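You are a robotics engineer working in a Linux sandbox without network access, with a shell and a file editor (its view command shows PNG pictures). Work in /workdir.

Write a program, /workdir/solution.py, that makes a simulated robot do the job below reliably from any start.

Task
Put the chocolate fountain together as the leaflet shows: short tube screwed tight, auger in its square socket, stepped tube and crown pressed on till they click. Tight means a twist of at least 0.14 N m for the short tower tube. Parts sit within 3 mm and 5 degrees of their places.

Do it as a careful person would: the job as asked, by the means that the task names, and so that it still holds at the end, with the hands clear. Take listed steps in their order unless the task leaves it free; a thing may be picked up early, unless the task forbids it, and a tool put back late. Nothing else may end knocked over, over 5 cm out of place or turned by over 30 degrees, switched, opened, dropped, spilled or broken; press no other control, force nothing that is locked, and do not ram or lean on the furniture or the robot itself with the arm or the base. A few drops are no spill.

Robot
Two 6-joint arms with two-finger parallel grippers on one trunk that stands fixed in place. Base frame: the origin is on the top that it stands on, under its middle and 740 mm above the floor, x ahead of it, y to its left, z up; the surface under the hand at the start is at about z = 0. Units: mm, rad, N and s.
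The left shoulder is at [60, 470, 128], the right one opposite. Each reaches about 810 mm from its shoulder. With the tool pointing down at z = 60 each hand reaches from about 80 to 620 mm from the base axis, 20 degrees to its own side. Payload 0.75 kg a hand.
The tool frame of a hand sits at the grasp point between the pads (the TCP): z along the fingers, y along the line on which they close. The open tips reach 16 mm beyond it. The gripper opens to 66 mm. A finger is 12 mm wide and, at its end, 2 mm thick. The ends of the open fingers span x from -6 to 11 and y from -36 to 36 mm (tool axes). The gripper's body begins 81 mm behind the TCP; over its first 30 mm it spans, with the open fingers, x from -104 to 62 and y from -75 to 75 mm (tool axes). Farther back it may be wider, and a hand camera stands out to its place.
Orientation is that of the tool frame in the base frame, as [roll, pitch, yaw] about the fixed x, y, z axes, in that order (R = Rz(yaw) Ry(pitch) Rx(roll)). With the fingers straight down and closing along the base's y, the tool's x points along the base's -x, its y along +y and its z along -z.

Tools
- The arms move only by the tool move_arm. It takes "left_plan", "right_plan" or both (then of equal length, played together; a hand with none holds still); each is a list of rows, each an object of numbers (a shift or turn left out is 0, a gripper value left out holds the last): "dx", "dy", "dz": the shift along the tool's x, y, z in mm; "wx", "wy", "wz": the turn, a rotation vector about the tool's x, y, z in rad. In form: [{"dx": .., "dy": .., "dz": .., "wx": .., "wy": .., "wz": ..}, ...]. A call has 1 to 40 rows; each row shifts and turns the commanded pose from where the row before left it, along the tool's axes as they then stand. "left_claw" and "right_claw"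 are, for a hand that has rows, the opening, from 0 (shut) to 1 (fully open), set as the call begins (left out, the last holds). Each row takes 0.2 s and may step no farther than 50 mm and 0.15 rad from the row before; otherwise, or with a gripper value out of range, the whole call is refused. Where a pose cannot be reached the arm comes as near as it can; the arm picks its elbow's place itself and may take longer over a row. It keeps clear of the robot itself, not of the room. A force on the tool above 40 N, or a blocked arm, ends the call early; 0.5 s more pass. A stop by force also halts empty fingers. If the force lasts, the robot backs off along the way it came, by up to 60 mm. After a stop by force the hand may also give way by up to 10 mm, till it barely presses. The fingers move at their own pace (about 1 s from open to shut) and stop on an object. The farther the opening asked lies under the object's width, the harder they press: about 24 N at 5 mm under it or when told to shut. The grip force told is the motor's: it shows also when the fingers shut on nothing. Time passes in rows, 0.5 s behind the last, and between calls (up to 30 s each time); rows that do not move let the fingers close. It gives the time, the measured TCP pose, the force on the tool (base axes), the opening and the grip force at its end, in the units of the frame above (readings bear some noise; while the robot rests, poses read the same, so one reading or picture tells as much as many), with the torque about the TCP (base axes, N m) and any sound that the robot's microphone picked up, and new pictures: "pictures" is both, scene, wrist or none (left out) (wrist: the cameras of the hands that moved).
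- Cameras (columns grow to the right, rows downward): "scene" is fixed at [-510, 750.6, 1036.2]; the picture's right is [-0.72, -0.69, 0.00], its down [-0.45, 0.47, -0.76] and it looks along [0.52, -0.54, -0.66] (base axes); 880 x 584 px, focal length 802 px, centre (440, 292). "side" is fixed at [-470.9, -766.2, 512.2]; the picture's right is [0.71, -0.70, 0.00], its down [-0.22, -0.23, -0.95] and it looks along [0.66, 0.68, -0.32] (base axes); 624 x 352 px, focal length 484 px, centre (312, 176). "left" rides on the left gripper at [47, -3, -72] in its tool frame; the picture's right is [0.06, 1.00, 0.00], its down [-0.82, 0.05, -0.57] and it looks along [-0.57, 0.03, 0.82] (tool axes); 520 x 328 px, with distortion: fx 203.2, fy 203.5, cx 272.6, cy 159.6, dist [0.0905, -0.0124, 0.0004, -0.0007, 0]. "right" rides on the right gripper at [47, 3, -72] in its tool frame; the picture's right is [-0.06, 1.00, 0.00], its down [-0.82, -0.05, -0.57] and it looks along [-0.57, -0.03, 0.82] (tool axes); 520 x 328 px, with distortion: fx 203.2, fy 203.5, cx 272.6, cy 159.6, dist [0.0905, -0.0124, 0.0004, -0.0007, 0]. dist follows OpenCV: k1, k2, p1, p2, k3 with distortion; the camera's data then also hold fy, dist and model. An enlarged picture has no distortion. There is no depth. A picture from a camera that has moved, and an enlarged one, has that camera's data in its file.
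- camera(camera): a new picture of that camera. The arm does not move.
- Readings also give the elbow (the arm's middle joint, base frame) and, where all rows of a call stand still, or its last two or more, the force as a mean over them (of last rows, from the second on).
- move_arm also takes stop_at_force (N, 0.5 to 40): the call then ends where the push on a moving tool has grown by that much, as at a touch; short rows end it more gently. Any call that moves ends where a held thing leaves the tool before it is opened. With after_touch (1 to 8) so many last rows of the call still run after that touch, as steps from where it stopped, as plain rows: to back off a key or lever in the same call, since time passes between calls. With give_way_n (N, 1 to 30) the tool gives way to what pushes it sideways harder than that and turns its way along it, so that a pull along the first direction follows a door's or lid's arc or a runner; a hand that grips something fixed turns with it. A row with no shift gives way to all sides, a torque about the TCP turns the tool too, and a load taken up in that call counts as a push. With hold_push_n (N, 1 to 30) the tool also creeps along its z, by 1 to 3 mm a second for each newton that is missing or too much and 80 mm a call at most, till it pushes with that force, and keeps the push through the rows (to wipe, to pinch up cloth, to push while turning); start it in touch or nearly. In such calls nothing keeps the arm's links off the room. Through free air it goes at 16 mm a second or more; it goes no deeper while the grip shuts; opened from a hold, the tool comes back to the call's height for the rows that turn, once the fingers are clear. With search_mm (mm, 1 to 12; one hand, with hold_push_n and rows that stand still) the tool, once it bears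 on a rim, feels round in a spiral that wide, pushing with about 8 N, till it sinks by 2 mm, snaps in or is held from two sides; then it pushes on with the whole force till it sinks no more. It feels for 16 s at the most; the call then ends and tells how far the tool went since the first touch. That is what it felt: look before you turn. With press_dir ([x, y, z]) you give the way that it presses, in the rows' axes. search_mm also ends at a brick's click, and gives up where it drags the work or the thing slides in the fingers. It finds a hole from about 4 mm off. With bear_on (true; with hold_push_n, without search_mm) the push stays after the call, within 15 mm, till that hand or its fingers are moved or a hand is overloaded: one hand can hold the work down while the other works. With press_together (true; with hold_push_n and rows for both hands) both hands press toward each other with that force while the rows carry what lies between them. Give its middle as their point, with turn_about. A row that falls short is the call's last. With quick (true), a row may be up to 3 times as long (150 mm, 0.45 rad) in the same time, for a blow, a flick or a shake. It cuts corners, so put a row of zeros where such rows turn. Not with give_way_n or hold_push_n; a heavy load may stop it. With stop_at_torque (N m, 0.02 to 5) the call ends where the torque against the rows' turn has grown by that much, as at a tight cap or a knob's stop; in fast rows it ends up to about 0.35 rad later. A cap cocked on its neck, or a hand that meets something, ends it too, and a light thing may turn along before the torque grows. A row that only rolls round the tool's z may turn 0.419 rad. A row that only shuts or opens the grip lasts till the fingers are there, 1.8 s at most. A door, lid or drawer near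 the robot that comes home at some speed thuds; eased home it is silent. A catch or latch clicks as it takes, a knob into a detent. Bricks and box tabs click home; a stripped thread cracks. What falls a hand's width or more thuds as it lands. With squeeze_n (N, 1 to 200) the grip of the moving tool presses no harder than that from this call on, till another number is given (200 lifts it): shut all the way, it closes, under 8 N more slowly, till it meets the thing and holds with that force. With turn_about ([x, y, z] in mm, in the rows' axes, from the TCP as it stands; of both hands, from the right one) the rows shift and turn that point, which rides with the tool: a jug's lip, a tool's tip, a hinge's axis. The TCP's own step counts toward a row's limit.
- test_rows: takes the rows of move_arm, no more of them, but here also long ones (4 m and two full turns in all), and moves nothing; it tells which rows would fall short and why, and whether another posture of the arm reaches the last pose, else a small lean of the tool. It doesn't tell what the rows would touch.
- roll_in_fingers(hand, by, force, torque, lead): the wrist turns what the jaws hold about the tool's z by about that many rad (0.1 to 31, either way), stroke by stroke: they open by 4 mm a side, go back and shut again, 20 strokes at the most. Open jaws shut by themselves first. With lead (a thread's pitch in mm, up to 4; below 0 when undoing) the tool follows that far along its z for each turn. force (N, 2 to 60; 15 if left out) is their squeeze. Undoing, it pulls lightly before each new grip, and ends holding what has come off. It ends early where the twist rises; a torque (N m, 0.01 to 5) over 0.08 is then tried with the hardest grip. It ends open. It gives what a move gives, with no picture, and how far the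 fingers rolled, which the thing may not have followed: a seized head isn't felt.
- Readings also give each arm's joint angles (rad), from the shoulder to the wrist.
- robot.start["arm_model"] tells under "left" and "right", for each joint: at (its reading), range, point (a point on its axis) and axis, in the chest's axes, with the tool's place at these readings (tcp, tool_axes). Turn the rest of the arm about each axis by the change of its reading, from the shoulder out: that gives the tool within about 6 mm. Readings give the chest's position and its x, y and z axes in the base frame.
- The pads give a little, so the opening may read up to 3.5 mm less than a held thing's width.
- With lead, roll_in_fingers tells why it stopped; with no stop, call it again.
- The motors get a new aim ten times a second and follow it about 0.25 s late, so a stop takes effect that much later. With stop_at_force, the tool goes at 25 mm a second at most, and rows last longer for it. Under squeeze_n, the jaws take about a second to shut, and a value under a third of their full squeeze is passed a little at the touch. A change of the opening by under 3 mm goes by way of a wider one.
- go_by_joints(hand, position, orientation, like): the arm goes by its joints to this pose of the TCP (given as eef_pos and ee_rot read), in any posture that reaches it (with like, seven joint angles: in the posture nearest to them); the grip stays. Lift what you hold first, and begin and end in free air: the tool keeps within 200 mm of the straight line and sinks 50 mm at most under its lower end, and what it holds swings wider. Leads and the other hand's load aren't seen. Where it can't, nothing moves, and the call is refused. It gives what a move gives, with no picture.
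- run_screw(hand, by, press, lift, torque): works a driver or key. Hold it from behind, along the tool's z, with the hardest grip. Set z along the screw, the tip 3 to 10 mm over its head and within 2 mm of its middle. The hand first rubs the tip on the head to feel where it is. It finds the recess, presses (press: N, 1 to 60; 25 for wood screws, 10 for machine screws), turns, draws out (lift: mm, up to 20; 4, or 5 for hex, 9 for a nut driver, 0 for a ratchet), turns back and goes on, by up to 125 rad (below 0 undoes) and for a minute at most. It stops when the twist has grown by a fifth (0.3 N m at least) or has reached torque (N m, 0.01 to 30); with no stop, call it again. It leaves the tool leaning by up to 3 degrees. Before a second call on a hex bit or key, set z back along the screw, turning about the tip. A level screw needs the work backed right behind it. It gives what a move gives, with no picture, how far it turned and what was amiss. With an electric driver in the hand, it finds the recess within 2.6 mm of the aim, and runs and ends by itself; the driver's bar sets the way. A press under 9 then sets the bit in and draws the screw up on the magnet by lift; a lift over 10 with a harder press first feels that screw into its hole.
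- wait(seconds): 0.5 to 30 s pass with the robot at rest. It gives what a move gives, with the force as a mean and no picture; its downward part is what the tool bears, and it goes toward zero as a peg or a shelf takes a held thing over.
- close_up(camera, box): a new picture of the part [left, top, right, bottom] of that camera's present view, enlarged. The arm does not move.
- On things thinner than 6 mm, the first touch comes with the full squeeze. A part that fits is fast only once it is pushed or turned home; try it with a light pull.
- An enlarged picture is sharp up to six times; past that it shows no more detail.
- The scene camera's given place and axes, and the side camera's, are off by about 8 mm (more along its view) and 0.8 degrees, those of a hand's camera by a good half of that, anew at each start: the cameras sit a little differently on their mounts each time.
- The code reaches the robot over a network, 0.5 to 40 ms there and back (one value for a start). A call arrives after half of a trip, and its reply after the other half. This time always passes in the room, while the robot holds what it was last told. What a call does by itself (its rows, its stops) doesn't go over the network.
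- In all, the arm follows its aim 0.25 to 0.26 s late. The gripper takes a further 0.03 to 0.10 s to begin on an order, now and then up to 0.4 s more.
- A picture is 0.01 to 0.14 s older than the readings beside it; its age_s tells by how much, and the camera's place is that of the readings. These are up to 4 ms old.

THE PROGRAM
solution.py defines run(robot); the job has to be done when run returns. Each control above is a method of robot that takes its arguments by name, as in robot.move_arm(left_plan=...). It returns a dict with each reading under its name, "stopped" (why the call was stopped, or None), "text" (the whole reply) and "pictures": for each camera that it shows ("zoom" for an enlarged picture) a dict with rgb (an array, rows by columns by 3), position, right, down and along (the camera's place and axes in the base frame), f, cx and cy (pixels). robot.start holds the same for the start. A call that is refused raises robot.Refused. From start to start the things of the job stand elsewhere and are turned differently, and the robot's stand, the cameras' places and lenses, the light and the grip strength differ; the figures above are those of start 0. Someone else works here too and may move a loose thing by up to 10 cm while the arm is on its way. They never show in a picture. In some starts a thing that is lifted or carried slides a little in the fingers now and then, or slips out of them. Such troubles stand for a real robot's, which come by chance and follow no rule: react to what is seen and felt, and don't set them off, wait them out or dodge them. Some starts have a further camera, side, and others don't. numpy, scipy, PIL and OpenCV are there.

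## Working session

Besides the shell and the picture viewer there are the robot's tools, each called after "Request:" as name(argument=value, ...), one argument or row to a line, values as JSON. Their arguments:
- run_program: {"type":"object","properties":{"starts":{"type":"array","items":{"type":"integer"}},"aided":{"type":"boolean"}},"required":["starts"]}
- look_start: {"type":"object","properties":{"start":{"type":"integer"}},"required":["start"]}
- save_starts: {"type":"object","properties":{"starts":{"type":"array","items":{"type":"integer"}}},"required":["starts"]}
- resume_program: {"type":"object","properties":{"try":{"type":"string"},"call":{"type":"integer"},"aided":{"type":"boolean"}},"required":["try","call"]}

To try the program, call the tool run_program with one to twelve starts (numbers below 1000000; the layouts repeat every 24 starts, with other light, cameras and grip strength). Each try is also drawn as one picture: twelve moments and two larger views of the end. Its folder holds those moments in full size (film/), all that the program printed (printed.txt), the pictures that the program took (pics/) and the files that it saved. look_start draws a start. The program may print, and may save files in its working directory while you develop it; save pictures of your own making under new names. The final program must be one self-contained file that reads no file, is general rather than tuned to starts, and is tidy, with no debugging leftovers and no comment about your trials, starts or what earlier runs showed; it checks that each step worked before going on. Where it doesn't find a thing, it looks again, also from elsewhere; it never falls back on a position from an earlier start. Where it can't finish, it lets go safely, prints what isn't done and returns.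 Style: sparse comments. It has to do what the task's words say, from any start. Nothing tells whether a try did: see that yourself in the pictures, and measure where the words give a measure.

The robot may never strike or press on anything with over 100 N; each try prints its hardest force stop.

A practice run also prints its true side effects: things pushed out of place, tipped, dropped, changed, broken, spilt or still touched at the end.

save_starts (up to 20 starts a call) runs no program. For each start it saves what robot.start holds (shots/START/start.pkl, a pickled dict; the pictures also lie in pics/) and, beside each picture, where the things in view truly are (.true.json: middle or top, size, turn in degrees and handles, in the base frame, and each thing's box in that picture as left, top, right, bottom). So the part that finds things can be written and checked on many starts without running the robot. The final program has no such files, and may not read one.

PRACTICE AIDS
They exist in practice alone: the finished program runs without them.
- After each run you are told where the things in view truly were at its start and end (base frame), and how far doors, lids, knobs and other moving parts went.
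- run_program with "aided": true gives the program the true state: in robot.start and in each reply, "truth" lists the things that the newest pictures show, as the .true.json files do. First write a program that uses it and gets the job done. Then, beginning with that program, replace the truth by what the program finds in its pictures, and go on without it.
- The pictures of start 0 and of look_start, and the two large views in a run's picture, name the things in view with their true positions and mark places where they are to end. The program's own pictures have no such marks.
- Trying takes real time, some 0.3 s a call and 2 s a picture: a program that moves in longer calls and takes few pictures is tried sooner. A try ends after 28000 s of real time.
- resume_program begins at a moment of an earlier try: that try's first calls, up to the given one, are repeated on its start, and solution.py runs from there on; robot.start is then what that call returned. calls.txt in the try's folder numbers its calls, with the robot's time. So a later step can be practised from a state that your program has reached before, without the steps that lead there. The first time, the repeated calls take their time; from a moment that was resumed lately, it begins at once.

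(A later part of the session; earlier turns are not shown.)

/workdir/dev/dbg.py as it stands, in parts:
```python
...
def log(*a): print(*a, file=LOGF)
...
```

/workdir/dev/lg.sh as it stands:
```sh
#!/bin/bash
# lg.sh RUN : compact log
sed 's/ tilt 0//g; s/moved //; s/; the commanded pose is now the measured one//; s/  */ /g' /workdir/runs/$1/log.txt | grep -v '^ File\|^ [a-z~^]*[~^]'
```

Request:
run_program(
  starts=[3,5,6,7,8,9,10,11],
  aided=true,
)

```text
start 3: the program ran to its end; ended at 708 s after 448 calls; force stops 0; side effects: none; picture: runs/022_start3/film.png
truly, at the start (base frame, mm): fountain auger middle [87.0, -116.0, 101.0], turned -75.0 degrees; large fountain tier middle [287.0, 288.0, 21.0], turned -105.0 degrees; middle fountain tier middle [478.0, -182.0, 19.0], turned 80.0 degrees; small fountain tier middle [207.0, -153.0, 17.0], turned 7.0 degrees; short tower tube middle [157.0, -295.0, 38.0], turned -137.0 degrees; stepped tower tube middle [100.0, 46.0, 56.0], turned -96.0 degrees; fountain crown middle [107.0, 172.0, 16.0], turned 89.0 degrees; auger stand middle [87.0, -116.0, 11.0], turned -75.0 degrees; fountain base middle [300.0, 50.0, 52.0], turned -90.0 degrees; fountain leaflet middle [573.0, 246.0, 133.0], turned -88.0 degrees
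truly, at the end (base frame, mm): fountain auger middle [300.0, 50.0, 174.0], turned -5.0 degrees; large fountain tier middle [300.0, 50.0, 128.0], turned -149.0 degrees; middle fountain tier middle [300.0, 50.0, 174.0], turned 155.0 degrees; small fountain tier middle [300.0, 49.0, 214.0], turned 21.0 degrees; short tower tube middle [300.0, 50.0, 116.0], turned -49.0 degrees; stepped tower tube middle [300.0, 50.0, 197.0], turned -47.0 degrees; fountain crown middle [300.0, 50.0, 257.0], turned 179.0 degrees
ALL DONE 2
real 1369 cpu 192

start 5: the program ran to its end; ended at 894 s after 596 calls; force stops 0; side effects: none; picture: runs/022_start5/film.png
truly, at the start (base frame, mm): fountain auger middle [98.0, -260.0, 101.0], turned -99.0 degrees; large fountain tier middle [310.0, 267.0, 21.0], turned -84.0 degrees; middle fountain tier middle [453.0, -196.0, 19.0], turned 83.0 degrees; small fountain tier middle [243.0, -438.0, 17.0], turned -90.0 degrees; short tower tube middle [213.0, -167.0, 38.0], turned -87.0 degrees; stepped tower tube middle [171.0, 156.0, 56.0], turned 53.0 degrees; fountain crown middle [133.0, 288.0, 16.0], turned 94.0 degrees; fountain base middle [300.0, 0.0, 52.0], turned -90.0 degrees; fountain leaflet middle [580.0, 295.0, 133.0], turned -92.0 degrees; auger stand middle [98.0, -260.0, 11.0], turned -99.0 degrees
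truly, at the end (base frame, mm): fountain auger middle [300.0, 0.0, 174.0], turned -95.0 degrees; large fountain tier middle [300.0, 0.0, 128.0], turned -69.0 degrees; middle fountain tier middle [301.0, 1.0, 174.0], turned 142.0 degrees; small fountain tier middle [300.0, 0.0, 214.0], turned 59.0 degrees; short tower tube middle [300.0, 0.0, 116.0], turned 93.0 degrees; stepped tower tube middle [300.0, 0.0, 197.0], turned 50.0 degrees; fountain crown middle [300.0, 0.0, 257.0], turned -159.0 degrees
large tier Trouble('the left arm was stopped: stopped in row 7 (left hand): the held thing left the tool; the commanded pose is now the measured one')
ALL DONE 2
real 1728 cpu 275

start 6: the program ran to its end; ended at 1188 s after 782 calls; force stops 0; side effects: none; picture: runs/022_start6/film.png
truly, at the start (base frame, mm): fountain auger middle [284.0, -207.0, 101.0], turned -60.0 degrees; large fountain tier middle [335.0, 292.0, 21.0], turned -41.0 degrees; middle fountain tier middle [525.0, -141.0, 19.0], turned 3.0 degrees; small fountain tier middle [306.0, -420.0, 17.0], turned -34.0 degrees; short tower tube middle [130.0, 104.0, 38.0], turned 157.0 degrees; stepped tower tube middle [119.0, 19.0, 56.0], turned -153.0 degrees; fountain crown middle [41.0, 295.0, 16.0], turned -167.0 degrees; fountain base middle [300.0, 0.0, 52.0], turned -90.0 degrees; auger stand middle [284.0, -207.0, 11.0], turned -60.0 degrees; fountain leaflet middle [582.0, 286.0, 133.0], turned -90.0 degrees
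truly, at the end (base frame, mm): fountain auger middle [300.0, 0.0, 174.0], turned -2.0 degrees; large fountain tier middle [300.0, 0.0, 128.0], turned -120.0 degrees; middle fountain tier middle [300.0, 0.0, 174.0], turned 49.0 degrees; small fountain tier middle [300.0, -1.0, 214.0], turned 118.0 degrees; short tower tube middle [300.0, 0.0, 116.0], turned -38.0 degrees; stepped tower tube middle [300.0, 0.0, 197.0], turned -119.0 degrees; fountain crown middle [300.0, 0.0, 257.0], turned -26.0 degrees
crown Trouble('the crown does not click')
crown Trouble('the crown does not click')
crown Askew('the crown does not sit right')
ALL DONE 2
real 2179 cpu 306

start 7: the program ran to its end; ended at 1028 s after 681 calls; force stops 0; side effects: none; picture: runs/022_start7/film.png
truly, at the start (base frame, mm): fountain auger middle [224.0, -252.0, 101.0], turned -123.0 degrees; large fountain tier middle [341.0, 395.0, 21.0], turned -105.0 degrees; middle fountain tier middle [453.0, -205.0, 19.0], turned 79.0 degrees; small fountain tier middle [421.0, -431.0, 17.0], turned 130.0 degrees; short tower tube middle [10.0, -113.0, 38.0], turned -60.0 degrees; stepped tower tube middle [483.0, -8.0, 56.0], turned -132.0 degrees; fountain crown middle [263.0, 246.0, 16.0], turned -91.0 degrees; auger stand middle [224.0, -252.0, 11.0], turned -123.0 degrees; fountain base middle [300.0, 0.0, 52.0], turned -90.0 degrees; fountain leaflet middle [595.0, 298.0, 133.0], turned -93.0 degrees
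truly, at the end (base frame, mm): fountain auger middle [300.0, 0.0, 174.0], turned -96.0 degrees; large fountain tier middle [300.0, 0.0, 128.0], turned 149.0 degrees; middle fountain tier middle [300.0, 0.0, 174.0], turned 137.0 degrees; small fountain tier middle [300.0, 0.0, 214.0], turned -82.0 degrees; short tower tube middle [300.0, 0.0, 116.0], turned 110.0 degrees; stepped tower tube middle [300.0, 0.0, 197.0], turned -147.0 degrees; fountain crown middle [300.0, 0.0, 257.0], turned 161.0 degrees; auger stand middle [223.0, -253.0, 11.0], turned -123.0 degrees
crown Trouble('the crown does not click')
ALL DONE 2
real 1852 cpu 236

start 8: the program ran to its end; ended at 224 s after 137 calls; force stops 0; side effects: none; picture: runs/022_start8/film.png
truly, at the start (base frame, mm): fountain auger middle [198.0, -263.0, 101.0], turned -86.0 degrees; large fountain tier middle [348.0, 347.0, 21.0], turned -153.0 degrees; middle fountain tier middle [390.0, -210.0, 19.0], turned 36.0 degrees; small fountain tier middle [260.0, -435.0, 17.0], turned -57.0 degrees; short tower tube middle [167.0, -152.0, 38.0], turned -178.0 degrees; stepped tower tube middle [210.0, 529.0, 56.0], turned -34.0 degrees; fountain crown middle [178.0, 305.0, 16.0], turned -30.0 degrees; fountain base middle [300.0, 50.0, 52.0], turned -90.0 degrees; auger stand middle [198.0, -263.0, 11.0], turned -86.0 degrees; fountain leaflet middle [596.0, 303.0, 133.0], turned -89.0 degrees
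truly, at the end (base frame, mm): fountain auger middle [198.0, -263.0, 101.0], turned -86.0 degrees; large fountain tier middle [348.0, 347.0, 21.0], turned -153.0 degrees; middle fountain tier middle [390.0, -210.0, 19.0], turned 36.0 degrees; small fountain tier middle [260.0, -435.0, 17.0], turned -57.0 degrees; short tower tube middle [255.0, 17.0, 113.0], turned -170.0 degrees; stepped tower tube middle [210.0, 529.0, 56.0], turned -34.0 degrees; fountain crown middle [178.0, 305.0, 16.0], turned -30.0 degrees; fountain base middle [298.0, 54.0, 52.0], turned -90.0 degrees; auger stand middle [198.0, -263.0, 11.0], turned -86.0 degrees; fountain leaflet middle [596.0, 303.0, 133.0], turned -89.0 degrees
short tube Trouble('the short tube is not in the hand')
FAILED Trouble('the short tube is not in the hand')
real 402 cpu 55

start 9: the program ran to its end; ended at 455 s after 286 calls; force stops 0; side effects: none; picture: runs/022_start9/film.png
truly, at the start (base frame, mm): fountain auger middle [135.0, -332.0, 101.0], turned -111.0 degrees; large fountain tier middle [315.0, 212.0, 21.0], turned 80.0 degrees; middle fountain tier middle [458.0, -283.0, 19.0], turned -86.0 degrees; small fountain tier middle [297.0, -368.0, 17.0], turned 71.0 degrees; short tower tube middle [272.0, -257.0, 38.0], turned 174.0 degrees; stepped tower tube middle [159.0, 159.0, 56.0], turned -27.0 degrees; fountain crown middle [197.0, 358.0, 16.0], turned -79.0 degrees; auger stand middle [135.0, -332.0, 11.0], turned -111.0 degrees; fountain base middle [300.0, -50.0, 52.0], turned -90.0 degrees; fountain leaflet middle [557.0, 174.0, 133.0], turned -102.0 degrees
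truly, at the end (base frame, mm): fountain auger middle [300.0, -50.0, 174.0], turned -90.0 degrees; large fountain tier middle [399.0, 77.0, 21.0], turned 38.0 degrees; middle fountain tier middle [458.0, -283.0, 19.0], turned -86.0 degrees; small fountain tier middle [297.0, -368.0, 17.0], turned 71.0 degrees; short tower tube middle [300.0, -50.0, 116.0], turned -7.0 degrees; stepped tower tube middle [159.0, 159.0, 56.0], turned -27.0 degrees; fountain crown middle [197.0, 358.0, 16.0], turned -79.0 degrees; auger stand middle [135.0, -333.0, 11.0], turned -111.0 degrees
short tube Moved('short tube')
large tier Trouble('the left arm was stopped: stopped in row 22 (left hand): the held thing left the tool; the commanded pose is now the measured one')
FAILED Trouble('the large tier is not to be found')
real 845 cpu 100

start 10: the program ran to its end; ended at 796 s after 524 calls; force stops 0; side effects: none; picture: runs/022_start10/film.png
truly, at the start (base frame, mm): fountain auger middle [213.0, -309.0, 101.0], turned -97.0 degrees; large fountain tier middle [296.0, 342.0, 21.0], turned -76.0 degrees; middle fountain tier middle [486.0, -152.0, 19.0], turned 7.0 degrees; small fountain tier middle [443.0, -392.0, 17.0], turned -43.0 degrees; short tower tube middle [146.0, -151.0, 38.0], turned 157.0 degrees; stepped tower tube middle [112.0, 162.0, 56.0], turned -128.0 degrees; fountain crown middle [114.0, 341.0, 16.0], turned 97.0 degrees; fountain base middle [300.0, 0.0, 52.0], turned -90.0 degrees; auger stand middle [213.0, -309.0, 11.0], turned -97.0 degrees; fountain leaflet middle [579.0, 186.0, 133.0], turned -88.0 degrees
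truly, at the end (base frame, mm): fountain auger middle [300.0, 0.0, 174.0], turned -88.0 degrees; large fountain tier middle [301.0, 0.0, 128.0], turned -149.0 degrees; middle fountain tier middle [300.0, 1.0, 174.0], turned 54.0 degrees; small fountain tier middle [300.0, 0.0, 214.0], turned 93.0 degrees; short tower tube middle [300.0, 0.0, 116.0], turned -125.0 degrees; stepped tower tube middle [300.0, 0.0, 197.0], turned -162.0 degrees; fountain crown middle [300.0, 0.0, 257.0], turned -49.0 degrees; auger stand middle [213.0, -311.0, 11.0], turned -97.0 degrees
ALL DONE 2
real 1550 cpu 243

start 11: the program ran to its end; ended at 369 s after 231 calls; force stops 0; side effects: none; picture: runs/022_start11/film.png
truly, at the start (base frame, mm): fountain auger middle [230.0, -256.0, 101.0], turned -90.0 degrees; large fountain tier middle [316.0, 206.0, 21.0], turned 167.0 degrees; middle fountain tier middle [472.0, -218.0, 19.0], turned -97.0 degrees; small fountain tier middle [518.0, -398.0, 17.0], turned 89.0 degrees; short tower tube middle [462.0, -14.0, 38.0], turned -144.0 degrees; stepped tower tube middle [248.0, 410.0, 56.0], turned 171.0 degrees; fountain crown middle [139.0, 176.0, 16.0], turned 20.0 degrees; fountain leaflet middle [585.0, 339.0, 133.0], turned -93.0 degrees; auger stand middle [230.0, -256.0, 11.0], turned -90.0 degrees; fountain base middle [300.0, 0.0, 52.0], turned -90.0 degrees
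truly, at the end (base frame, mm): fountain auger middle [303.0, 0.0, 174.0], turned -93.0 degrees; large fountain tier middle [316.0, 206.0, 21.0], turned 167.0 degrees; middle fountain tier middle [472.0, -218.0, 19.0], turned -97.0 degrees; small fountain tier middle [518.0, -398.0, 17.0], turned 89.0 degrees; short tower tube middle [300.0, 0.0, 116.0], turned 35.0 degrees; stepped tower tube middle [248.0, 410.0, 56.0], turned 171.0 degrees; fountain crown middle [139.0, 176.0, 16.0], turned 20.0 degrees; fountain base middle [300.0, 0.0, 52.0], turned -91.0 degrees; auger stand middle [228.0, -257.0, 11.0], turned -90.0 degrees; fountain leaflet middle [585.0, 339.0, 133.0], turned -93.0 degrees
auger Askew('the auger does not sit right')
FAILED Trouble('no grip takes the auger to the tower')
real 722 cpu 84
```

```bash
cd /workdir/dev; ./lg.sh 022_start8 | sed -n '/=====/,$p' | cut -c1-200 | head -70
```

```text
===== short tube left 25 [-74.76 -59.83]
 > 88 move_arm {'left_claw': 1.0} w 65.9 65.9
 m88 t=160 left 21 -> [ 167.9 -151.2 103.3] err [ -1.8 0.9 -16.4] rot 1.6 F [-2.6 10.6 -0.1] w 65.9 
 look 89 left short tube d=165 q=0.61 n=744 [ 1.71 -1.03 1.66] 0.1deg chi 0 | true [167.0, -152.0, 38.0] off [ 2.6 -1.5 -0.5]
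 m90 t=162 left 1 -> [ 171.5 -150.6 98.2] err [ 2.2 1.6 -9.1] rot 0.7 F [ 3.1 -21. 0.3] w 65.9 
 m91 t=162 left 1 -> [ 170.5 -151.9 105.9] err [ 1.2 0.3 -1.4] rot 0.5 F [-0.2 3. -5.1] w 65.9 
 m92 t=164 left 4 -> [ 170.9 -153.2 62.3] err [ 1.6 -1. 4. ] rot 0.2 F [ 1.5 -0.9 4.1] w 65.9 
 m93 t=165 left 1 -> [ 170.6 -153.5 56. ] err [ 1.3 -1.3 3.7] rot 0.2 F [ 1.7 -1.2 3.7] w 65.9 
 m94 t=166 left 1 -> [ 169.7 -151.3 49.2] err [ 0.4 0.9 -3.1] rot 0.3 F [ 3.8 -18.1 -2.7] w 65.9 
 m95 t=167 left 1 -> [ 169.3 -151.3 49.5] err [ 0. 0.9 -2.8] rot 0.3 F [ 1.4 -0.6 -5. ] w 65.9 
 look 96 left short tube d=118 q=0.64 n=849 [0.31 0.13 0.35] 0.0deg chi 3 | true [167.0, -152.0, 38.0] off [ 2.7 -1.5 -0.5]
 m97 t=169 left 1 -> [ 169. -152.4 50.8] err [-0.3 -0.1 -1.5] rot 0.2 F [ 0.9 -9. -3.4] w 65.9 
 > 98 move_arm {'left_claw': 0.0} w 47.8 65.9
 m99 t=172 left 5 -> [ 167.6 -151.7 112.8] err [-1.2 1.6 -7.3] rot 0.6 F [-0.9 -1.5 -6.8] w 47.8 
 look 100 left short tube* d=119 q=0.60 n=634 [-1.05 1.98 0.59] 0.4deg chi 0 | true [165.0, -152.0, 99.0] off [ 2.9 -1.2 -0.3]
 m101 t=178 right 20 -> [347.1 -75.6 152.3] err [-3.8 -0.6 -9.7] rot 1.5 F [-7.1 -5.6 0.3] w 65.9 
 look 102 right base d=279 q=0.61 n=396 [-0. 0.7 0.87] 0.5deg chi 2 | true [300.0, 50.0, 52.0] off [ 3.3 -2.1 0.2]
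 m103 t=181 left 10 -> [301.4 49.3 178.3] err [-0.9 0.1 7.9] rot 0.9 F [-0.9 -0.6 2.7] w 47.8 
 look 104 left short tube* d=119 q=0.65 n=637 [-0.04 0.02 -0.04] 0.0deg chi 0 | true [298.0, 50.0, 164.0] tilt 1 off [ 4. -2.2 0.2]
 look 105 right base d=279 q=0.63 n=352 [ 0.15 -0. 0.13] 0.1deg chi 0 | true [300.0, 50.0, 52.0] off [ 3.1 -2.2 0.2]
 m106 t=184 left 2 -> [303.1 50.1 156.2] err [0.9 1.2 0.4] rot 0.2 F [ 0.4 -1.4 3.3] w 48.3 
 look 107 left short tube* d=119 q=0.16 n=623 [-1.38 -0.87 5.2 ] 0.1deg REJECTED | true [300.0, 50.0, 120.0] off [ 4. -1.2 22.1]
 look 108 left short tube* d=119 q=0.67 n=350 [ 0.37 -18.33 11.37] 0.3deg chi 0 | true [300.0, 50.0, 120.0] off [ 4.2 -1.7 0.5]
 look 109 right short tube* d=237 q=0.50 n=703 [ 1.47 -0.34 -0.02] 0.4deg chi 2 | true [300.0, 50.0, 120.0] off [ 3.8 -2.1 0.2]
 look 110 right base d=279 q=0.68 n=326 [ 0.3 -0.04 -0.14] 0.1deg chi 2 | true [300.0, 50.0, 52.0] off [ 4. -2.1 0.2]
 look 111 left base d=212 q=0.77 n=160 [-0.47 -0.14 -0.31] 0.1deg chi 0 | true [300.0, 50.0, 52.0] off [ 3.8 -2. 0.2]
 m112 t=189 left 2 -> [302.5 50.3 166.2] err [-0.5 0.6 -5.1] rot 0.5 F [-0.4 -0.9 -6.7] w 43.2 
 m113 t=190 left 1 -> [302.5 49.9 168.7] err [-0.6 0.8 -3.6] rot 0.1 F [-1.6 1.5 -6.2] w 43.2 
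 m114 t=191 left 1 -> [302.8 49.2 169.8] err [-0.4 0.2 1.5] rot 0.2 F [-3.6 6.7 -2.8] w 43.2 
 m115 t=192 left 5 -> [302.9 49.8 161.2] err [0. 0.6 1.9] rot 0.1 F [ 0.9 -0.2 3.3] w 43.2 
TROUBLE Trouble('the short tube is not in the hand') short tube: [300.0, 50.0, 125.0] turn -165.0 base: [300.0, 50.0, 52.0] turn -90.0
 m116 t=194 left 3 -> [302.4 50. 191.3] err [-0.5 0.2 -0.9] rot 0.1 F [-0.1 -1.3 -6.6] w 43.2 
 > 117 move_arm {'left_claw': 1.0} w 65.9 65.9
 m118 t=196 left 4 -> [228.9 167.5 190.5] err [-0.4 1. 3.9] rot 0.5 F [ 3.1 -6.3 1.7] w 65.9 
 m119 t=199 right 10 -> [247.3 -71.6 189. ] err [-0.7 -0.1 2.6] rot 0.8 F [5.7 8.3 1.1] w 65.9 
 look 120 left base d=304 q=0.73 n=453 [0.95 0.21 0.22] 0.3deg chi 1 | true [300.0, 50.0, 52.0] off [ 4.6 -1.4 0.2]
 look 121 right base d=304 q=0.66 n=470 [ 0.01 0.87 -0.29] 0.2deg chi 2 | true [300.0, 50.0, 52.0] off [ 4.6 -1.5 0.3]
 look 122 left short tube d=257 q=0.60 n=738 [-0.26 4.62 -0.58] 0.3deg chi 0 | true [300.0, 50.0, 120.0] off [ 4.6 -1.8 0.5]
 look 123 right short tube d=254 q=0.61 n=731 [0.11 0.3 0.37] 0.1deg chi 1 | true [300.0, 50.0, 120.0] off [ 4.7 -1.6 0.7]
MEASURE short tube [0.03 0.01 4.87] [-0.01 -0.07 0. ] 0 short tube: [300.0, 50.0, 120.0] turn -165.0 base: [300.0, 50.0, 52.0] turn -90.0
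 look 124 left short tube d=255 q=0.60 n=730 [ 0.12 -0.36 -0.08] 0.1deg chi 0 | true [300.0, 50.0, 120.0] off [ 4.7 -1.5 0.3]
 look 125 right short tube d=254 q=0.61 n=730 [-0.13 0.42 0.15] 0.1deg chi 2 | true [300.0, 50.0, 120.0] off [ 4.8 -1.5 0.6]
MEASURE short tube [0.14 0.31 4.76] [ 0.02 -0.07 0. ] 0 short tube: [300.0, 50.0, 120.0] turn -165.0 base: [300.0, 50.0, 52.0] turn -90.0
 m126 t=210 right 13 -> [ 278.8 -472.5 378.9] err [-1.3 -2.5 0.7] rot 0.7 F [-1. -1.1 -6.2] w 65.9 
 > 127 move_arm {'left_claw': 1.0} w 65.9 65.9
 m127 t=212 left 7 -> [307.2 46. 221.4] err [ 2.4 -2.6 -3.6] rot 0.4 F [-7.6 13.6 -6.1] w 65.9 
 look 128 left short tube d=212 q=0.60 n=911 [-0.91 0.88 0.35] 0.3deg chi 3 | true [300.0, 50.0, 120.0] off [ 4.7 -1.9 0.6]
 m129 t=214 left 1 -> [305.1 47.1 209.1] err [ 0.4 -1.1 -4. ] rot 0.6 F [ 9.1 -15.5 4.9] w 65.9 
 m130 t=214 left 1 -> [305.1 49. 209.3] err [ 0.4 0.9 -3.8] rot 0.9 F [ 5.9 -9. 0.6] w 65.9 
 m131 t=216 left 5 -> [305.4 47.5 142.6] err [ 0.7 -0.6 1.5] rot 0.3 F [ 2.4 -4.7 2.9] w 65.9 
 m132 t=217 left 1 -> [305.7 47.8 137.9] err [ 1. -0.4 2.8] rot 0.4 F [ 2.5 -2.7 3.9] w 65.9 
 m133 t=218 left 1 -> [304.6 47.7 136.7] err [-0.1 -0.4 1.6] rot 0.3 F [ 0.8 -1.1 3.5] w 65.9 
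 m134 t=219 left 1 -> [304.8 47.9 136.6] err [ 0.2 -0.2 1.5] rot 0.3 F [-1.4 1.7 0.8] w 65.9 
 look 135 left short tube d=130 q=0.57 n=820 [ 0.11 -0.1 -0.08] 0.1deg chi 1 | true [300.0, 50.0, 120.0] off [ 4.7 -1.9 0.6]
 > 136 move_arm {'left_claw': 0.0} w 47.7 65.9
 > 137 move_arm {} stopped in row 7 (left hand): the held thing left the tool w 0.0 65.9
 m137 t=224 left 6 -> [304.2 47.7 226.3] err [-0.6 -0.2 -0.2] rot 0.2 F [-4.3 7.3 -4.8] w 0.0 stopped in row 7 (left hand): the held thing left the tool
Traceback (most recent call last):
<run_path>.Trouble: the short tube is not in the hand

During handling of the above exception, another exception occurred:

Traceback (most recent call last):
```

```bash
cd /workdir/dev; ./lg.sh 022_start9 | sed -n '/===== large/,$p' | cut -c1-220 | head -70;  ./lg.sh 022_start5 | sed -n '/===== large/,/===== stepped/p' | cut -c1-200 | head -50
```

```text
===== large tier left 58 [-142.41 -110.91]
 m224 t=357 right 12 -> [ 277.4 -473.2 382.6] err [-2.9 -3.3 4.3] rot 1.3 F [4.5 2.2 6.4] w 65.5 
 > 225 move_arm {'left_claw': 1.0} w 66.0 65.5
 m225 t=362 left 20 -> [313. 215.7 82.4] err [ 1.5 -1.1 -1.6] rot 0.3 F [-8.4 3.5 1.9] w 66.0 
 look 226 left large tier d=126 q=0.65 n=491 [-0.16 0.24 -0.32] 0.5deg chi 4 | true [315.0, 212.0, 21.0] off [-8.3 0.9 0.1]
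 m227 t=364 left 1 -> [312.9 216.1 71.6] err [ 1.3 -0.6 -0.5] rot 0.2 F [ 1.6 -2. 3.9] w 66.0 
 m228 t=365 left 2 -> [311.6 216.6 49.4] err [ 0.1 -0.1 0.3] rot 0.2 F [1.5 0.4 4.1] w 66.0 
 m229 t=366 left 1 -> [311.8 216.4 43.2] err [ 0.2 -0.2 0. ] rot 0.3 F [1.4 0.1 3.9] w 66.0 
 look 230 left large tier d=105 q=0.74 n=371 [ 0.57 -0.13 -0.28] 0.1deg chi 12 | true [315.0, 212.0, 21.0] off [-8.4 0.8 0.1]
 > 231 move_arm {'left_claw': 0.0} w 50.0 65.5
 m232 t=370 left 3 -> [311.5 216.2 82.1] err [ 0.6 1.1 -4.5] rot 0.6 F [-0.6 0.2 -6.9] w 50.0 
 look 233 left large tier* d=104 q=0.67 n=316 [ 0.76 -0.18 -0.26] 0.8deg chi 0 | true [316.0, 213.0, 57.0] tilt 1 off [-8.4 0.7 0.3]
 m234 t=374 right 11 -> [ 226.4 -170.6 258.9] err [ 2.5 1.2 -5.2] rot 0.7 F [0. 2.5 3.9] w 65.5 
 look 235 right base d=349 q=0.73 n=382 [-0.57 -0.26 -1. ] 0.2deg chi 0 | true [300.0, -50.0, 52.0] off [-7.7 -0.6 -0.1]
 > 236 move_arm {} heard: thud | stopped in row 22 (left hand): the held thing left the tool w 0.0 65.5
 HEARD 'thud'
 m236 t=380 left 21 -> [305.2 -9.9 363.4] err [10. 35.5 34.1] rot 9.8 F [ 9.7 -11.2 6.1] w 0.0 stopped in row 22 (left hand): the held thing left the tool
TROUBLE Trouble('the left arm was stopped: stopped in row 22 (left hand): the held thing left the tool') large tier: [394.0, 71.0, 28.0] turn 50.0 tilt 174 base: [300.0, -50.0, 52.0] turn -90.0
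 m237 t=380 left 1 -> [304.9 -8.9 362.4] err [-0.2 1.1 -2. ] rot 0.5 F [-3. 2.8 -4.6] w 0.0 
 > 238 move_arm {'left_claw': 1.0} w 66.0 65.5
 m239 t=385 left 10 -> [234. 73.4 260.6] err [-1.5 3.6 4. ] rot 1.3 F [ 5.3 -7.1 3.4] w 66.0 
 m240 t=386 right 1 -> [ 224. -173.8 267.7] err [ 0.1 -1.4 3.6] rot 0.5 F [-0.6 1.2 -6.3] w 65.5 
 look 241 left base d=359 q=0.76 n=312 [-0.75 0.09 -1.05] 0.1deg chi 0 | true [300.0, -50.0, 52.0] off [-8.8 -0.1 -0.1]
 look 242 right base d=357 q=0.74 n=310 [-1.6 -0.32 -0.14] 0.3deg chi 1 | true [300.0, -50.0, 52.0] off [-8.2 -0.6 -0.1]
 look 243 left large tier d=283 q=0.20 n=343 [-0.01 3.03 -0.05] 2.8deg REJECTED | true [399.0, 77.0, 21.0] tilt 180 off [-107.1 -127.5 106.9]
 look 244 right large tier d=281 q=0.18 n=324 [-1.3 3.8 -1.57] 1.2deg REJECTED | true [399.0, 77.0, 21.0] tilt 180 off [-107.1 -127.5 106.9]
 look 245 left large tier d=283 q=0.26 n=219 [ 3.17 -13.86 2.34] 2.1deg REJECTED | true [399.0, 77.0, 21.0] tilt 180 off [-107.1 -127.5 106.9]
 look 246 right large tier d=281 q=0.20 n=231 [-5.95 2.62 0.34] 4.2deg REJECTED | true [399.0, 77.0, 21.0] tilt 180 off [-107.1 -127.5 106.9]
 look 247 left large tier d=283 q=0.21 n=331 [-0.3 3.08 0.49] 2.8deg REJECTED | true [399.0, 77.0, 21.0] tilt 180 off [-107.1 -127.5 106.9]
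 look 248 right large tier d=281 q=0.17 n=301 [-3.01 3.45 -0.14] 1.4deg REJECTED | true [399.0, 77.0, 21.0] tilt 180 off [-107.1 -127.5 106.9]
 look 249 left large tier d=283 q=0.16 n=228 [ -0.64 -13.12 -1.43] 0.5deg REJECTED | true [399.0, 77.0, 21.0] tilt 180 off [-107.1 -127.5 106.9]
 look 250 right large tier d=281 q=0.21 n=204 [ -2.18 -17.53 -1.68] 2.9deg REJECTED | true [399.0, 77.0, 21.0] tilt 180 off [-107.1 -127.5 106.9]
 m253 t=396 right 10 -> [ 277.7 -471. 381.2] err [-2.6 -0.7 3.3] rot 1.3 F [-3.6 2.7 -6.7] w 65.5 
 m254 t=398 left 8 -> [232.8 287.2 284.8] err [0.3 1.6 1.2] rot 0.6 F [ 2.6 -1.3 -2.6] w 66.0 
 m256 t=401 left 10 -> [215.5 158.8 281.2] err [-1.2 -2.4 -2.4] rot 0.3 F [-2.9 7.9 -5. ] w 66.0 
 m258 t=405 left 11 -> [302. 182.5 259.5] err [1.5 1.1 0.4] rot 0.6 F [-0.6 -1.5 3.7] w 66.0 
 look 259 left large tier d=372 q=0.13 n=344 [-2.73 11.9 9.85] 0.0deg REJECTED | true [399.0, 77.0, 21.0] tilt 180 off [-21.5 18. 0. ]
 m260 t=408 left 11 -> [272.5 42.7 257.7] err [-1.3 -1.2 -1.4] rot 0.5 F [-5.8 16.5 -8.6] w 66.0 
 look 261 left large tier d=371 q=0.12 n=285 [-18.07 -9.57 -7.28] 0.1deg REJECTED | true [399.0, 77.0, 21.0] tilt 180 off [-21.5 18. 0. ]
 m262 t=413 left 16 -> [ 63. 167.1 323.1] err [-1.5 0.8 1.1] rot 0.6 F [ 1.1 -10. 6.8] w 66.0 
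 m264 t=416 left 11 -> [368.2 413.2 319.8] err [ 3.5 -1.9 -2.2] rot 1.0 F [-8.4 2.1 -7.6] w 66.0 
 m266 t=418 left 6 -> [169.1 390.5 323.3] err [-2. 1.9 1.3] rot 1.4 F [ 4. -2.3 6. ] w 66.0 
 m268 t=422 left 14 -> [131.4 459.1 322.5] err [-1.2 -1.2 0.5] rot 0.8 F [ 1.8 -0.7 5.2] w 66.0 
 m270 t=425 left 10 -> [283.1 472.3 373.8] err [ 3.2 2.2 -4.3] rot 1.4 F [-3.9 0.4 -7. ] w 66.0 
 m271 t=428 right 13 -> [ 67.4 -163.7 326.3] err [ 0.8 1.7 -5.8] rot 0.8 F [ 0.3 -8.5 -6.7] w 65.5 
 m273 t=432 right 11 -> [ 364.1 -421.6 332.8] err [-1.8 -4.8 0.7] rot 0.6 F [-8.7 -0.6 -7.2] w 65.5 
 m275 t=434 right 6 -> [ 173.9 -390.7 332. ] err [ 0.8 -0.9 -0. ] rot 0.9 F [4.4 1.4 5.9] w 65.5 
 m277 t=436 right 8 -> [ 67.9 -538.3 333.6] err [1.3 1.2 1.5] rot 1.1 F [ 3. -0.3 3.6] w 65.5 
 m279 t=439 right 9 -> [ 283.4 -471.4 375.2] err [ 3.1 -1.5 -2.9] rot 1.1 F [-1.9 -1. -3.7] w 65.5 
 m280 t=443 left 10 -> [296.5 179.9 255.2] err [-3.8 -3.7 -3.9] rot 0.6 F [-5.6 7.1 -5.4] w 66.0 
 look 281 left large tier d=368 q=0.09 n=352 [-2.07 7.54 6.2 ] 0.1deg REJECTED | true [399.0, 77.0, 21.0] tilt 180 off [-21.5 20.5 0. ]
 m282 t=447 left 11 -> [275.1 45.5 256.5] err [ 1.2 -0.6 -2.6] rot 0.5 F [-2.9 9.2 -4.1] w 66.0 
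 look 283 left large tier d=368 q=0.10 n=299 [-17.31 -9.74 -7.71] 0.0deg REJECTED | true [399.0, 77.0, 21.0] tilt 180 off [-21.5 20.5 0. ]
 m284 t=450 left 11 -> [313.5 120.2 257.3] err [-0.4 -1.1 -1.8] rot 0.3 F [ 7.2 -12.1 5.2] w 66.0 
 look 285 left large tier d=369 q=0.05 n=321 [ 1.16 -6.79 -5.56] 0.1deg REJECTED | true [399.0, 77.0, 21.0] tilt 180 off [-14. -47. 0.]
 m286 t=455 left 13 -> [278.6 473.2 382.1] err [-1.3 3.1 4. ] rot 1.0 F [ 3.9 -2.2 6.4] w 66.0 
Traceback (most recent call last):
<run_path>.Trouble: the left arm was stopped: stopped in row 22 (left hand): the held thing left the tool

During handling of the above exception, another exception occurred:

Traceback (most recent call last):
===== large tier left 58 [-137.89 -107.83]
 m269 t=399 right 15 -> [ 277.7 -471.4 378.3] err [-2.3 -1.2 0.4] rot 1.8 F [ 1.3 2.9 -2.9] w 65.8 
 > 270 move_arm {'left_claw': 1.0} w 65.9 65.8
 m270 t=404 left 20 -> [317.4 273.6 81.3] err [ 1.9 -0.4 -2.8] rot 0.5 F [-8. 0.8 2.1] w 65.9 
 look 271 left large tier d=128 q=0.57 n=488 [-0.86 -0.87 0.08] 0.0deg chi 0 | true [310.0, 267.0, 21.0] off [ 0.4 2.7 -0.2]
 m272 t=406 left 1 -> [316.3 274.1 71.9] err [1.2 0.3 0. ] rot 0.3 F [ 1.6 -0.9 3.5] w 65.9 
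 m273 t=407 left 2 -> [315. 273.4 49.6] err [ 0. -0.5 0.7] rot 0.4 F [2.2 0. 3.5] w 65.9 
 m274 t=408 left 1 -> [314.9 273.2 43.9] err [-0.1 -0.7 1. ] rot 0.2 F [ 2.2 -0.6 2.2] w 65.9 
 look 275 left large tier d=106 q=0.55 n=385 [ 0.27 0.01 -0.2 ] 0.2deg chi 4 | true [310.0, 267.0, 21.0] off [ 0.4 2.7 -0.1]
 > 276 move_arm {'left_claw': 0.0} w 51.0 65.8
 m277 t=412 left 3 -> [314.5 273.2 82.3] err [ 0.4 0.5 -3.9] rot 0.6 F [-0.5 -0.1 -7.6] w 51.0 
 look 278 left large tier* d=105 q=0.55 n=340 [-0.56 0.15 -0.83] 0.5deg chi 0 | true [310.0, 268.0, 58.0] tilt 1 off [1. 3.2 0. ]
 m279 t=416 right 11 -> [ 236.2 -134.6 259. ] err [ 0.6 0.3 -5.6] rot 0.8 F [1.3 2.3 5.4] w 65.8 
 look 280 right base d=351 q=0.69 n=394 [-1.29 0.71 -0.18] 0.2deg chi 1 | true [300.0, 0.0, 52.0] off [1.1 1.7 0.1]
 > 281 move_arm {} stopped in row 7 (left hand): the held thing left the tool w 0.0 65.8
 m281 t=420 left 21 -> [374.9 217.7 175.8] err [ 71.1 210.8 -153.9] rot 30.0 F [1.4 0.6 3.6] w 0.0 stopped in row 7 (left hand): the held thing left the tool
TROUBLE Trouble('the left arm was stopped: stopped in row 7 (left hand): the held thing left the tool') large tier: [317.0, 263.0, 21.0] turn -85.0 base: [300.0, 0.0, 52.0] turn -90.0
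 > 282 move_arm {'left_claw': 1.0} w 65.8 65.8
 m283 t=425 left 14 -> [236.1 120.8 252.9] err [-0.8 2.4 -1.6] rot 0.4 F [ 5.7 -6.7 4.5] w 65.8 
 m284 t=426 right 1 -> [ 236.2 -137.6 266.8] err [-0.1 -2.5 2.2] rot 0.4 F [-1.4 1. -6.8] w 65.8 
 look 285 left base d=355 q=0.71 n=323 [-0.68 -0.36 -1.11] 0.2deg chi 0 | true [300.0, 0.0, 52.0] off [0.3 2.3 0.2]
 look 286 right base d=357 q=0.72 n=309 [ 0.02 -1.01 -0.66] 0.2deg chi 1 | true [300.0, 0.0, 52.0] off [0.1 1.9 0. ]
 look 287 left large tier d=279 q=0.17 n=353 [ 0.72 3.59 -0.84] 2.1deg REJECTED | true [317.0, 263.0, 21.0] off [ -16.8 -261. 107. ]
 look 288 right large tier d=282 q=0.16 n=337 [-0.01 4.18 0.65] 0.7deg REJECTED | true [317.0, 263.0, 21.0] off [ -16.8 -261. 107. ]
 look 289 left large tier d=279 q=0.12 n=260 [0.85 1.91 0.63] 4.5deg REJECTED | true [317.0, 263.0, 21.0] off [ -16.8 -261. 107. ]
 look 290 right large tier d=282 q=0.16 n=260 [-4.39 3.72 1.36] 2.1deg REJECTED | true [317.0, 263.0, 21.0] off [ -16.8 -261. 107. ]
 look 291 left large tier d=279 q=0.09 n=304 [-0.48 2.75 -0.21] 1.5deg REJECTED | true [317.0, 263.0, 21.0] off [ -16.8 -261. 107. ]
 look 292 right large tier d=282 q=0.17 n=291 [-0.67 0.99 0.27] 0.9deg REJECTED | true [317.0, 263.0, 21.0] off [ -16.8 -261. 107. ]
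 look 293 left large tier d=279 q=0.14 n=289 [ 2.03 2.69 -0.89] 6.8deg REJECTED | true [317.0, 263.0, 21.0] off [ -16.8 -261. 107. ]
 look 294 right large tier d=282 q=0.14 n=252 [-1.26 2.74 2.41] 2.1deg REJECTED | true [317.0, 263.0, 21.0] off [ -16.8 -261. 107. ]
 m297 t=435 right 11 -> [ 277.9 -473.3 378. ] err [-2. -3.2 -0.1] rot 1.1 F [ 0.5 1. -6. ] w 65.8 
 m298 t=438 left 8 -> [223.5 334.5 283.6] err [-2.3 1.8 1.9] rot 0.6 F [-0.9 1.9 -5.3] w 65.8 
 m300 t=441 left 10 -> [229.7 203. 278.1] err [ 2.5 -2.1 -3.7] rot 0.6 F [-3.2 6.7 -6.3] w 65.8 
 m302 t=444 left 10 -> [222.2 335.6 261. ] err [-0.9 -1.4 4. ] rot 0.5 F [ 3.4 -4.9 4.7] w 65.8 
 look 303 left large tier d=375 q=0.52 n=417 [-2.14 1.27 1.09] 0.1deg chi 0 | true [317.0, 263.0, 21.0] off [0.6 1.8 0. ]
===== large tier left 58 [-122.98 -107.83]
 > 304 move_arm {'left_claw': 1.0} w 65.8 65.8
 m304 t=451 left 18 -> [319.4 271.8 80.1] err [-1.6 1.8 -4. ] rot 0.8 F [ 1.3 -0.1 3.6] w 65.8 
 look 305 left large tier d=127 q=0.58 n=494 [-0.84 -0.11 -0.12] 0.0deg chi 0 | true [317.0, 263.0, 21.0] off [ 0.3 2.1 -0. ]
 m306 t=453 left 1 -> [320.3 270.6 71.8] err [-0.4 0.3 -0.3] rot 0.3 F [1.7 0.5 2.9] w 65.8 
 m307 t=454 left 2 -> [320.5 270.8 50. ] err [-0.2 0.5 0.9] rot 0.3 F [1.4 0.7 3.6] w 65.8 
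 m308 t=455 left 1 -> [320.8 270.8 43.5] err [0.1 0.5 0.4] rot 0.3 F [1.5 0. 4.2] w 65.8 
 look 309 left large tier d=107 q=0.50 n=383 [ 0.01 -0.4 -0.31] 0.2deg chi 13 | true [317.0, 263.0, 21.0] off [ 0.2 2.1 -0.1]
 > 310 move_arm {'left_claw': 0.0} w 50.6 65.8
 m311 t=459 left 3 -> [319.3 270.4 82.4] err [-0.8 1.1 -4. ] rot 0.5 F [-0.5 -0.8 -7.9] w 50.6 
 look 312 left large tier* d=106 q=0.52 n=131 [-0.39 -0.26 -1.4 ] 1.4deg chi 0 | true [316.0, 264.0, 58.0] off [ 0.5 3.4 -0.5]
 m313 t=463 right 11 -> [ 233.4 -133.4 260.7] err [-2.3 1.6 -3.8] rot 0.9 F [0. 0.7 5.3] w 65.8 
 look 314 right base d=352 q=0.70 n=389 [-0.03 0.34 0.54] 0.0deg chi 0 | true [300.0, 0.0, 52.0] off [0.4 2.4 0.1]
 m315 t=470 left 21 -> [304.1 7.8 323.9] err [ 0.3 -0.3 -5.9] rot 0.8 F [ 1.5 -0.8 2.9] w 50.6 
 look 316 left large tier* d=105 q=0.56 n=333 [0.64 0.34 1.5 ] 1.5deg chi 0 | true [302.0, 0.0, 299.0] tilt 1 off [0.4 2.7 0.6]
```

```bash
cd /workdir/runs; python3 - <<'E'
import re,glob
for f in sorted(glob.glob('02[012]_*/log.txt'))+sorted(glob.glob('014_*/log.txt')):
    print(f)
    prev=''
    for l in open(f):
        m=re.match(r'\s+look (\d+) (\w+) (.+)\* d=\d+ q=([\d.]+) n=\d+ moved \[(.*?)\] ([\d.]+)deg',l)
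        if re.match(r'\s+m\d+',l): prev=l
        if m:
            v=[float(x) for x in m.group(5).split()]
            if sum(x*x for x in v)**.5>3.5 or float(m.group(6))>4 or 'REJ' in l: print('  ',m.group(1),m.group(2),m.group(3),m.group(4),v,m.group(6),'REJ' if 'REJ' in l else '', '| prev', ' '.join(prev.split()[:4]))
        if 'left the tool' in l and l.lstrip().startswith('>'): print('   OUT',l.strip()[:100])
E
```

```text
020_start0/log.txt
020_start2/log.txt
021_start3/log.txt
021_start4/log.txt
022_start10/log.txt
022_start11/log.txt
022_start3/log.txt
   409 left crown 0.58 [0.98, -8.79, 4.66] 0.6  | prev m408 t=643 left 3
022_start5/log.txt
   OUT > 281 move_arm {} stopped in row 7 (left hand): the held thing left the tool; the commanded pose is 
022_start6/log.txt
   361 right middle tier 0.74 [-0.32, -9.83, 3.39] 1.5  | prev m360 t=553 right 15
   381 right middle tier 0.63 [-0.59, -0.69, -4.12] 6.4  | prev m380 t=578 right 5
022_start7/log.txt
   211 right auger 0.52 [-1.46, -2.27, -6.91] 2.4  | prev m210 t=338 right 4
   410 left crown 0.63 [-0.25, -2.65, 3.61] 4.8  | prev m409 t=642 left 20
022_start8/log.txt
   107 left short tube 0.16 [-1.38, -0.87, 5.2] 0.1 REJ | prev m106 t=184 left 2
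   108 left short tube 0.67 [0.37, -18.33, 11.37] 0.3  | prev m106 t=184 left 2
   OUT > 137 move_arm {} stopped in row 7 (left hand): the held thing left the tool; the commanded pose is 
022_start9/log.txt
   OUT > 236 move_arm {} heard: thud | stopped in row 22 (left hand): the held thing left the tool; the com
014_start0/log.txt
014_start1/log.txt
   211 right auger 0.58 [-0.17, -1.49, -4.35] 1.5  | prev m210 t=332 right 4
```

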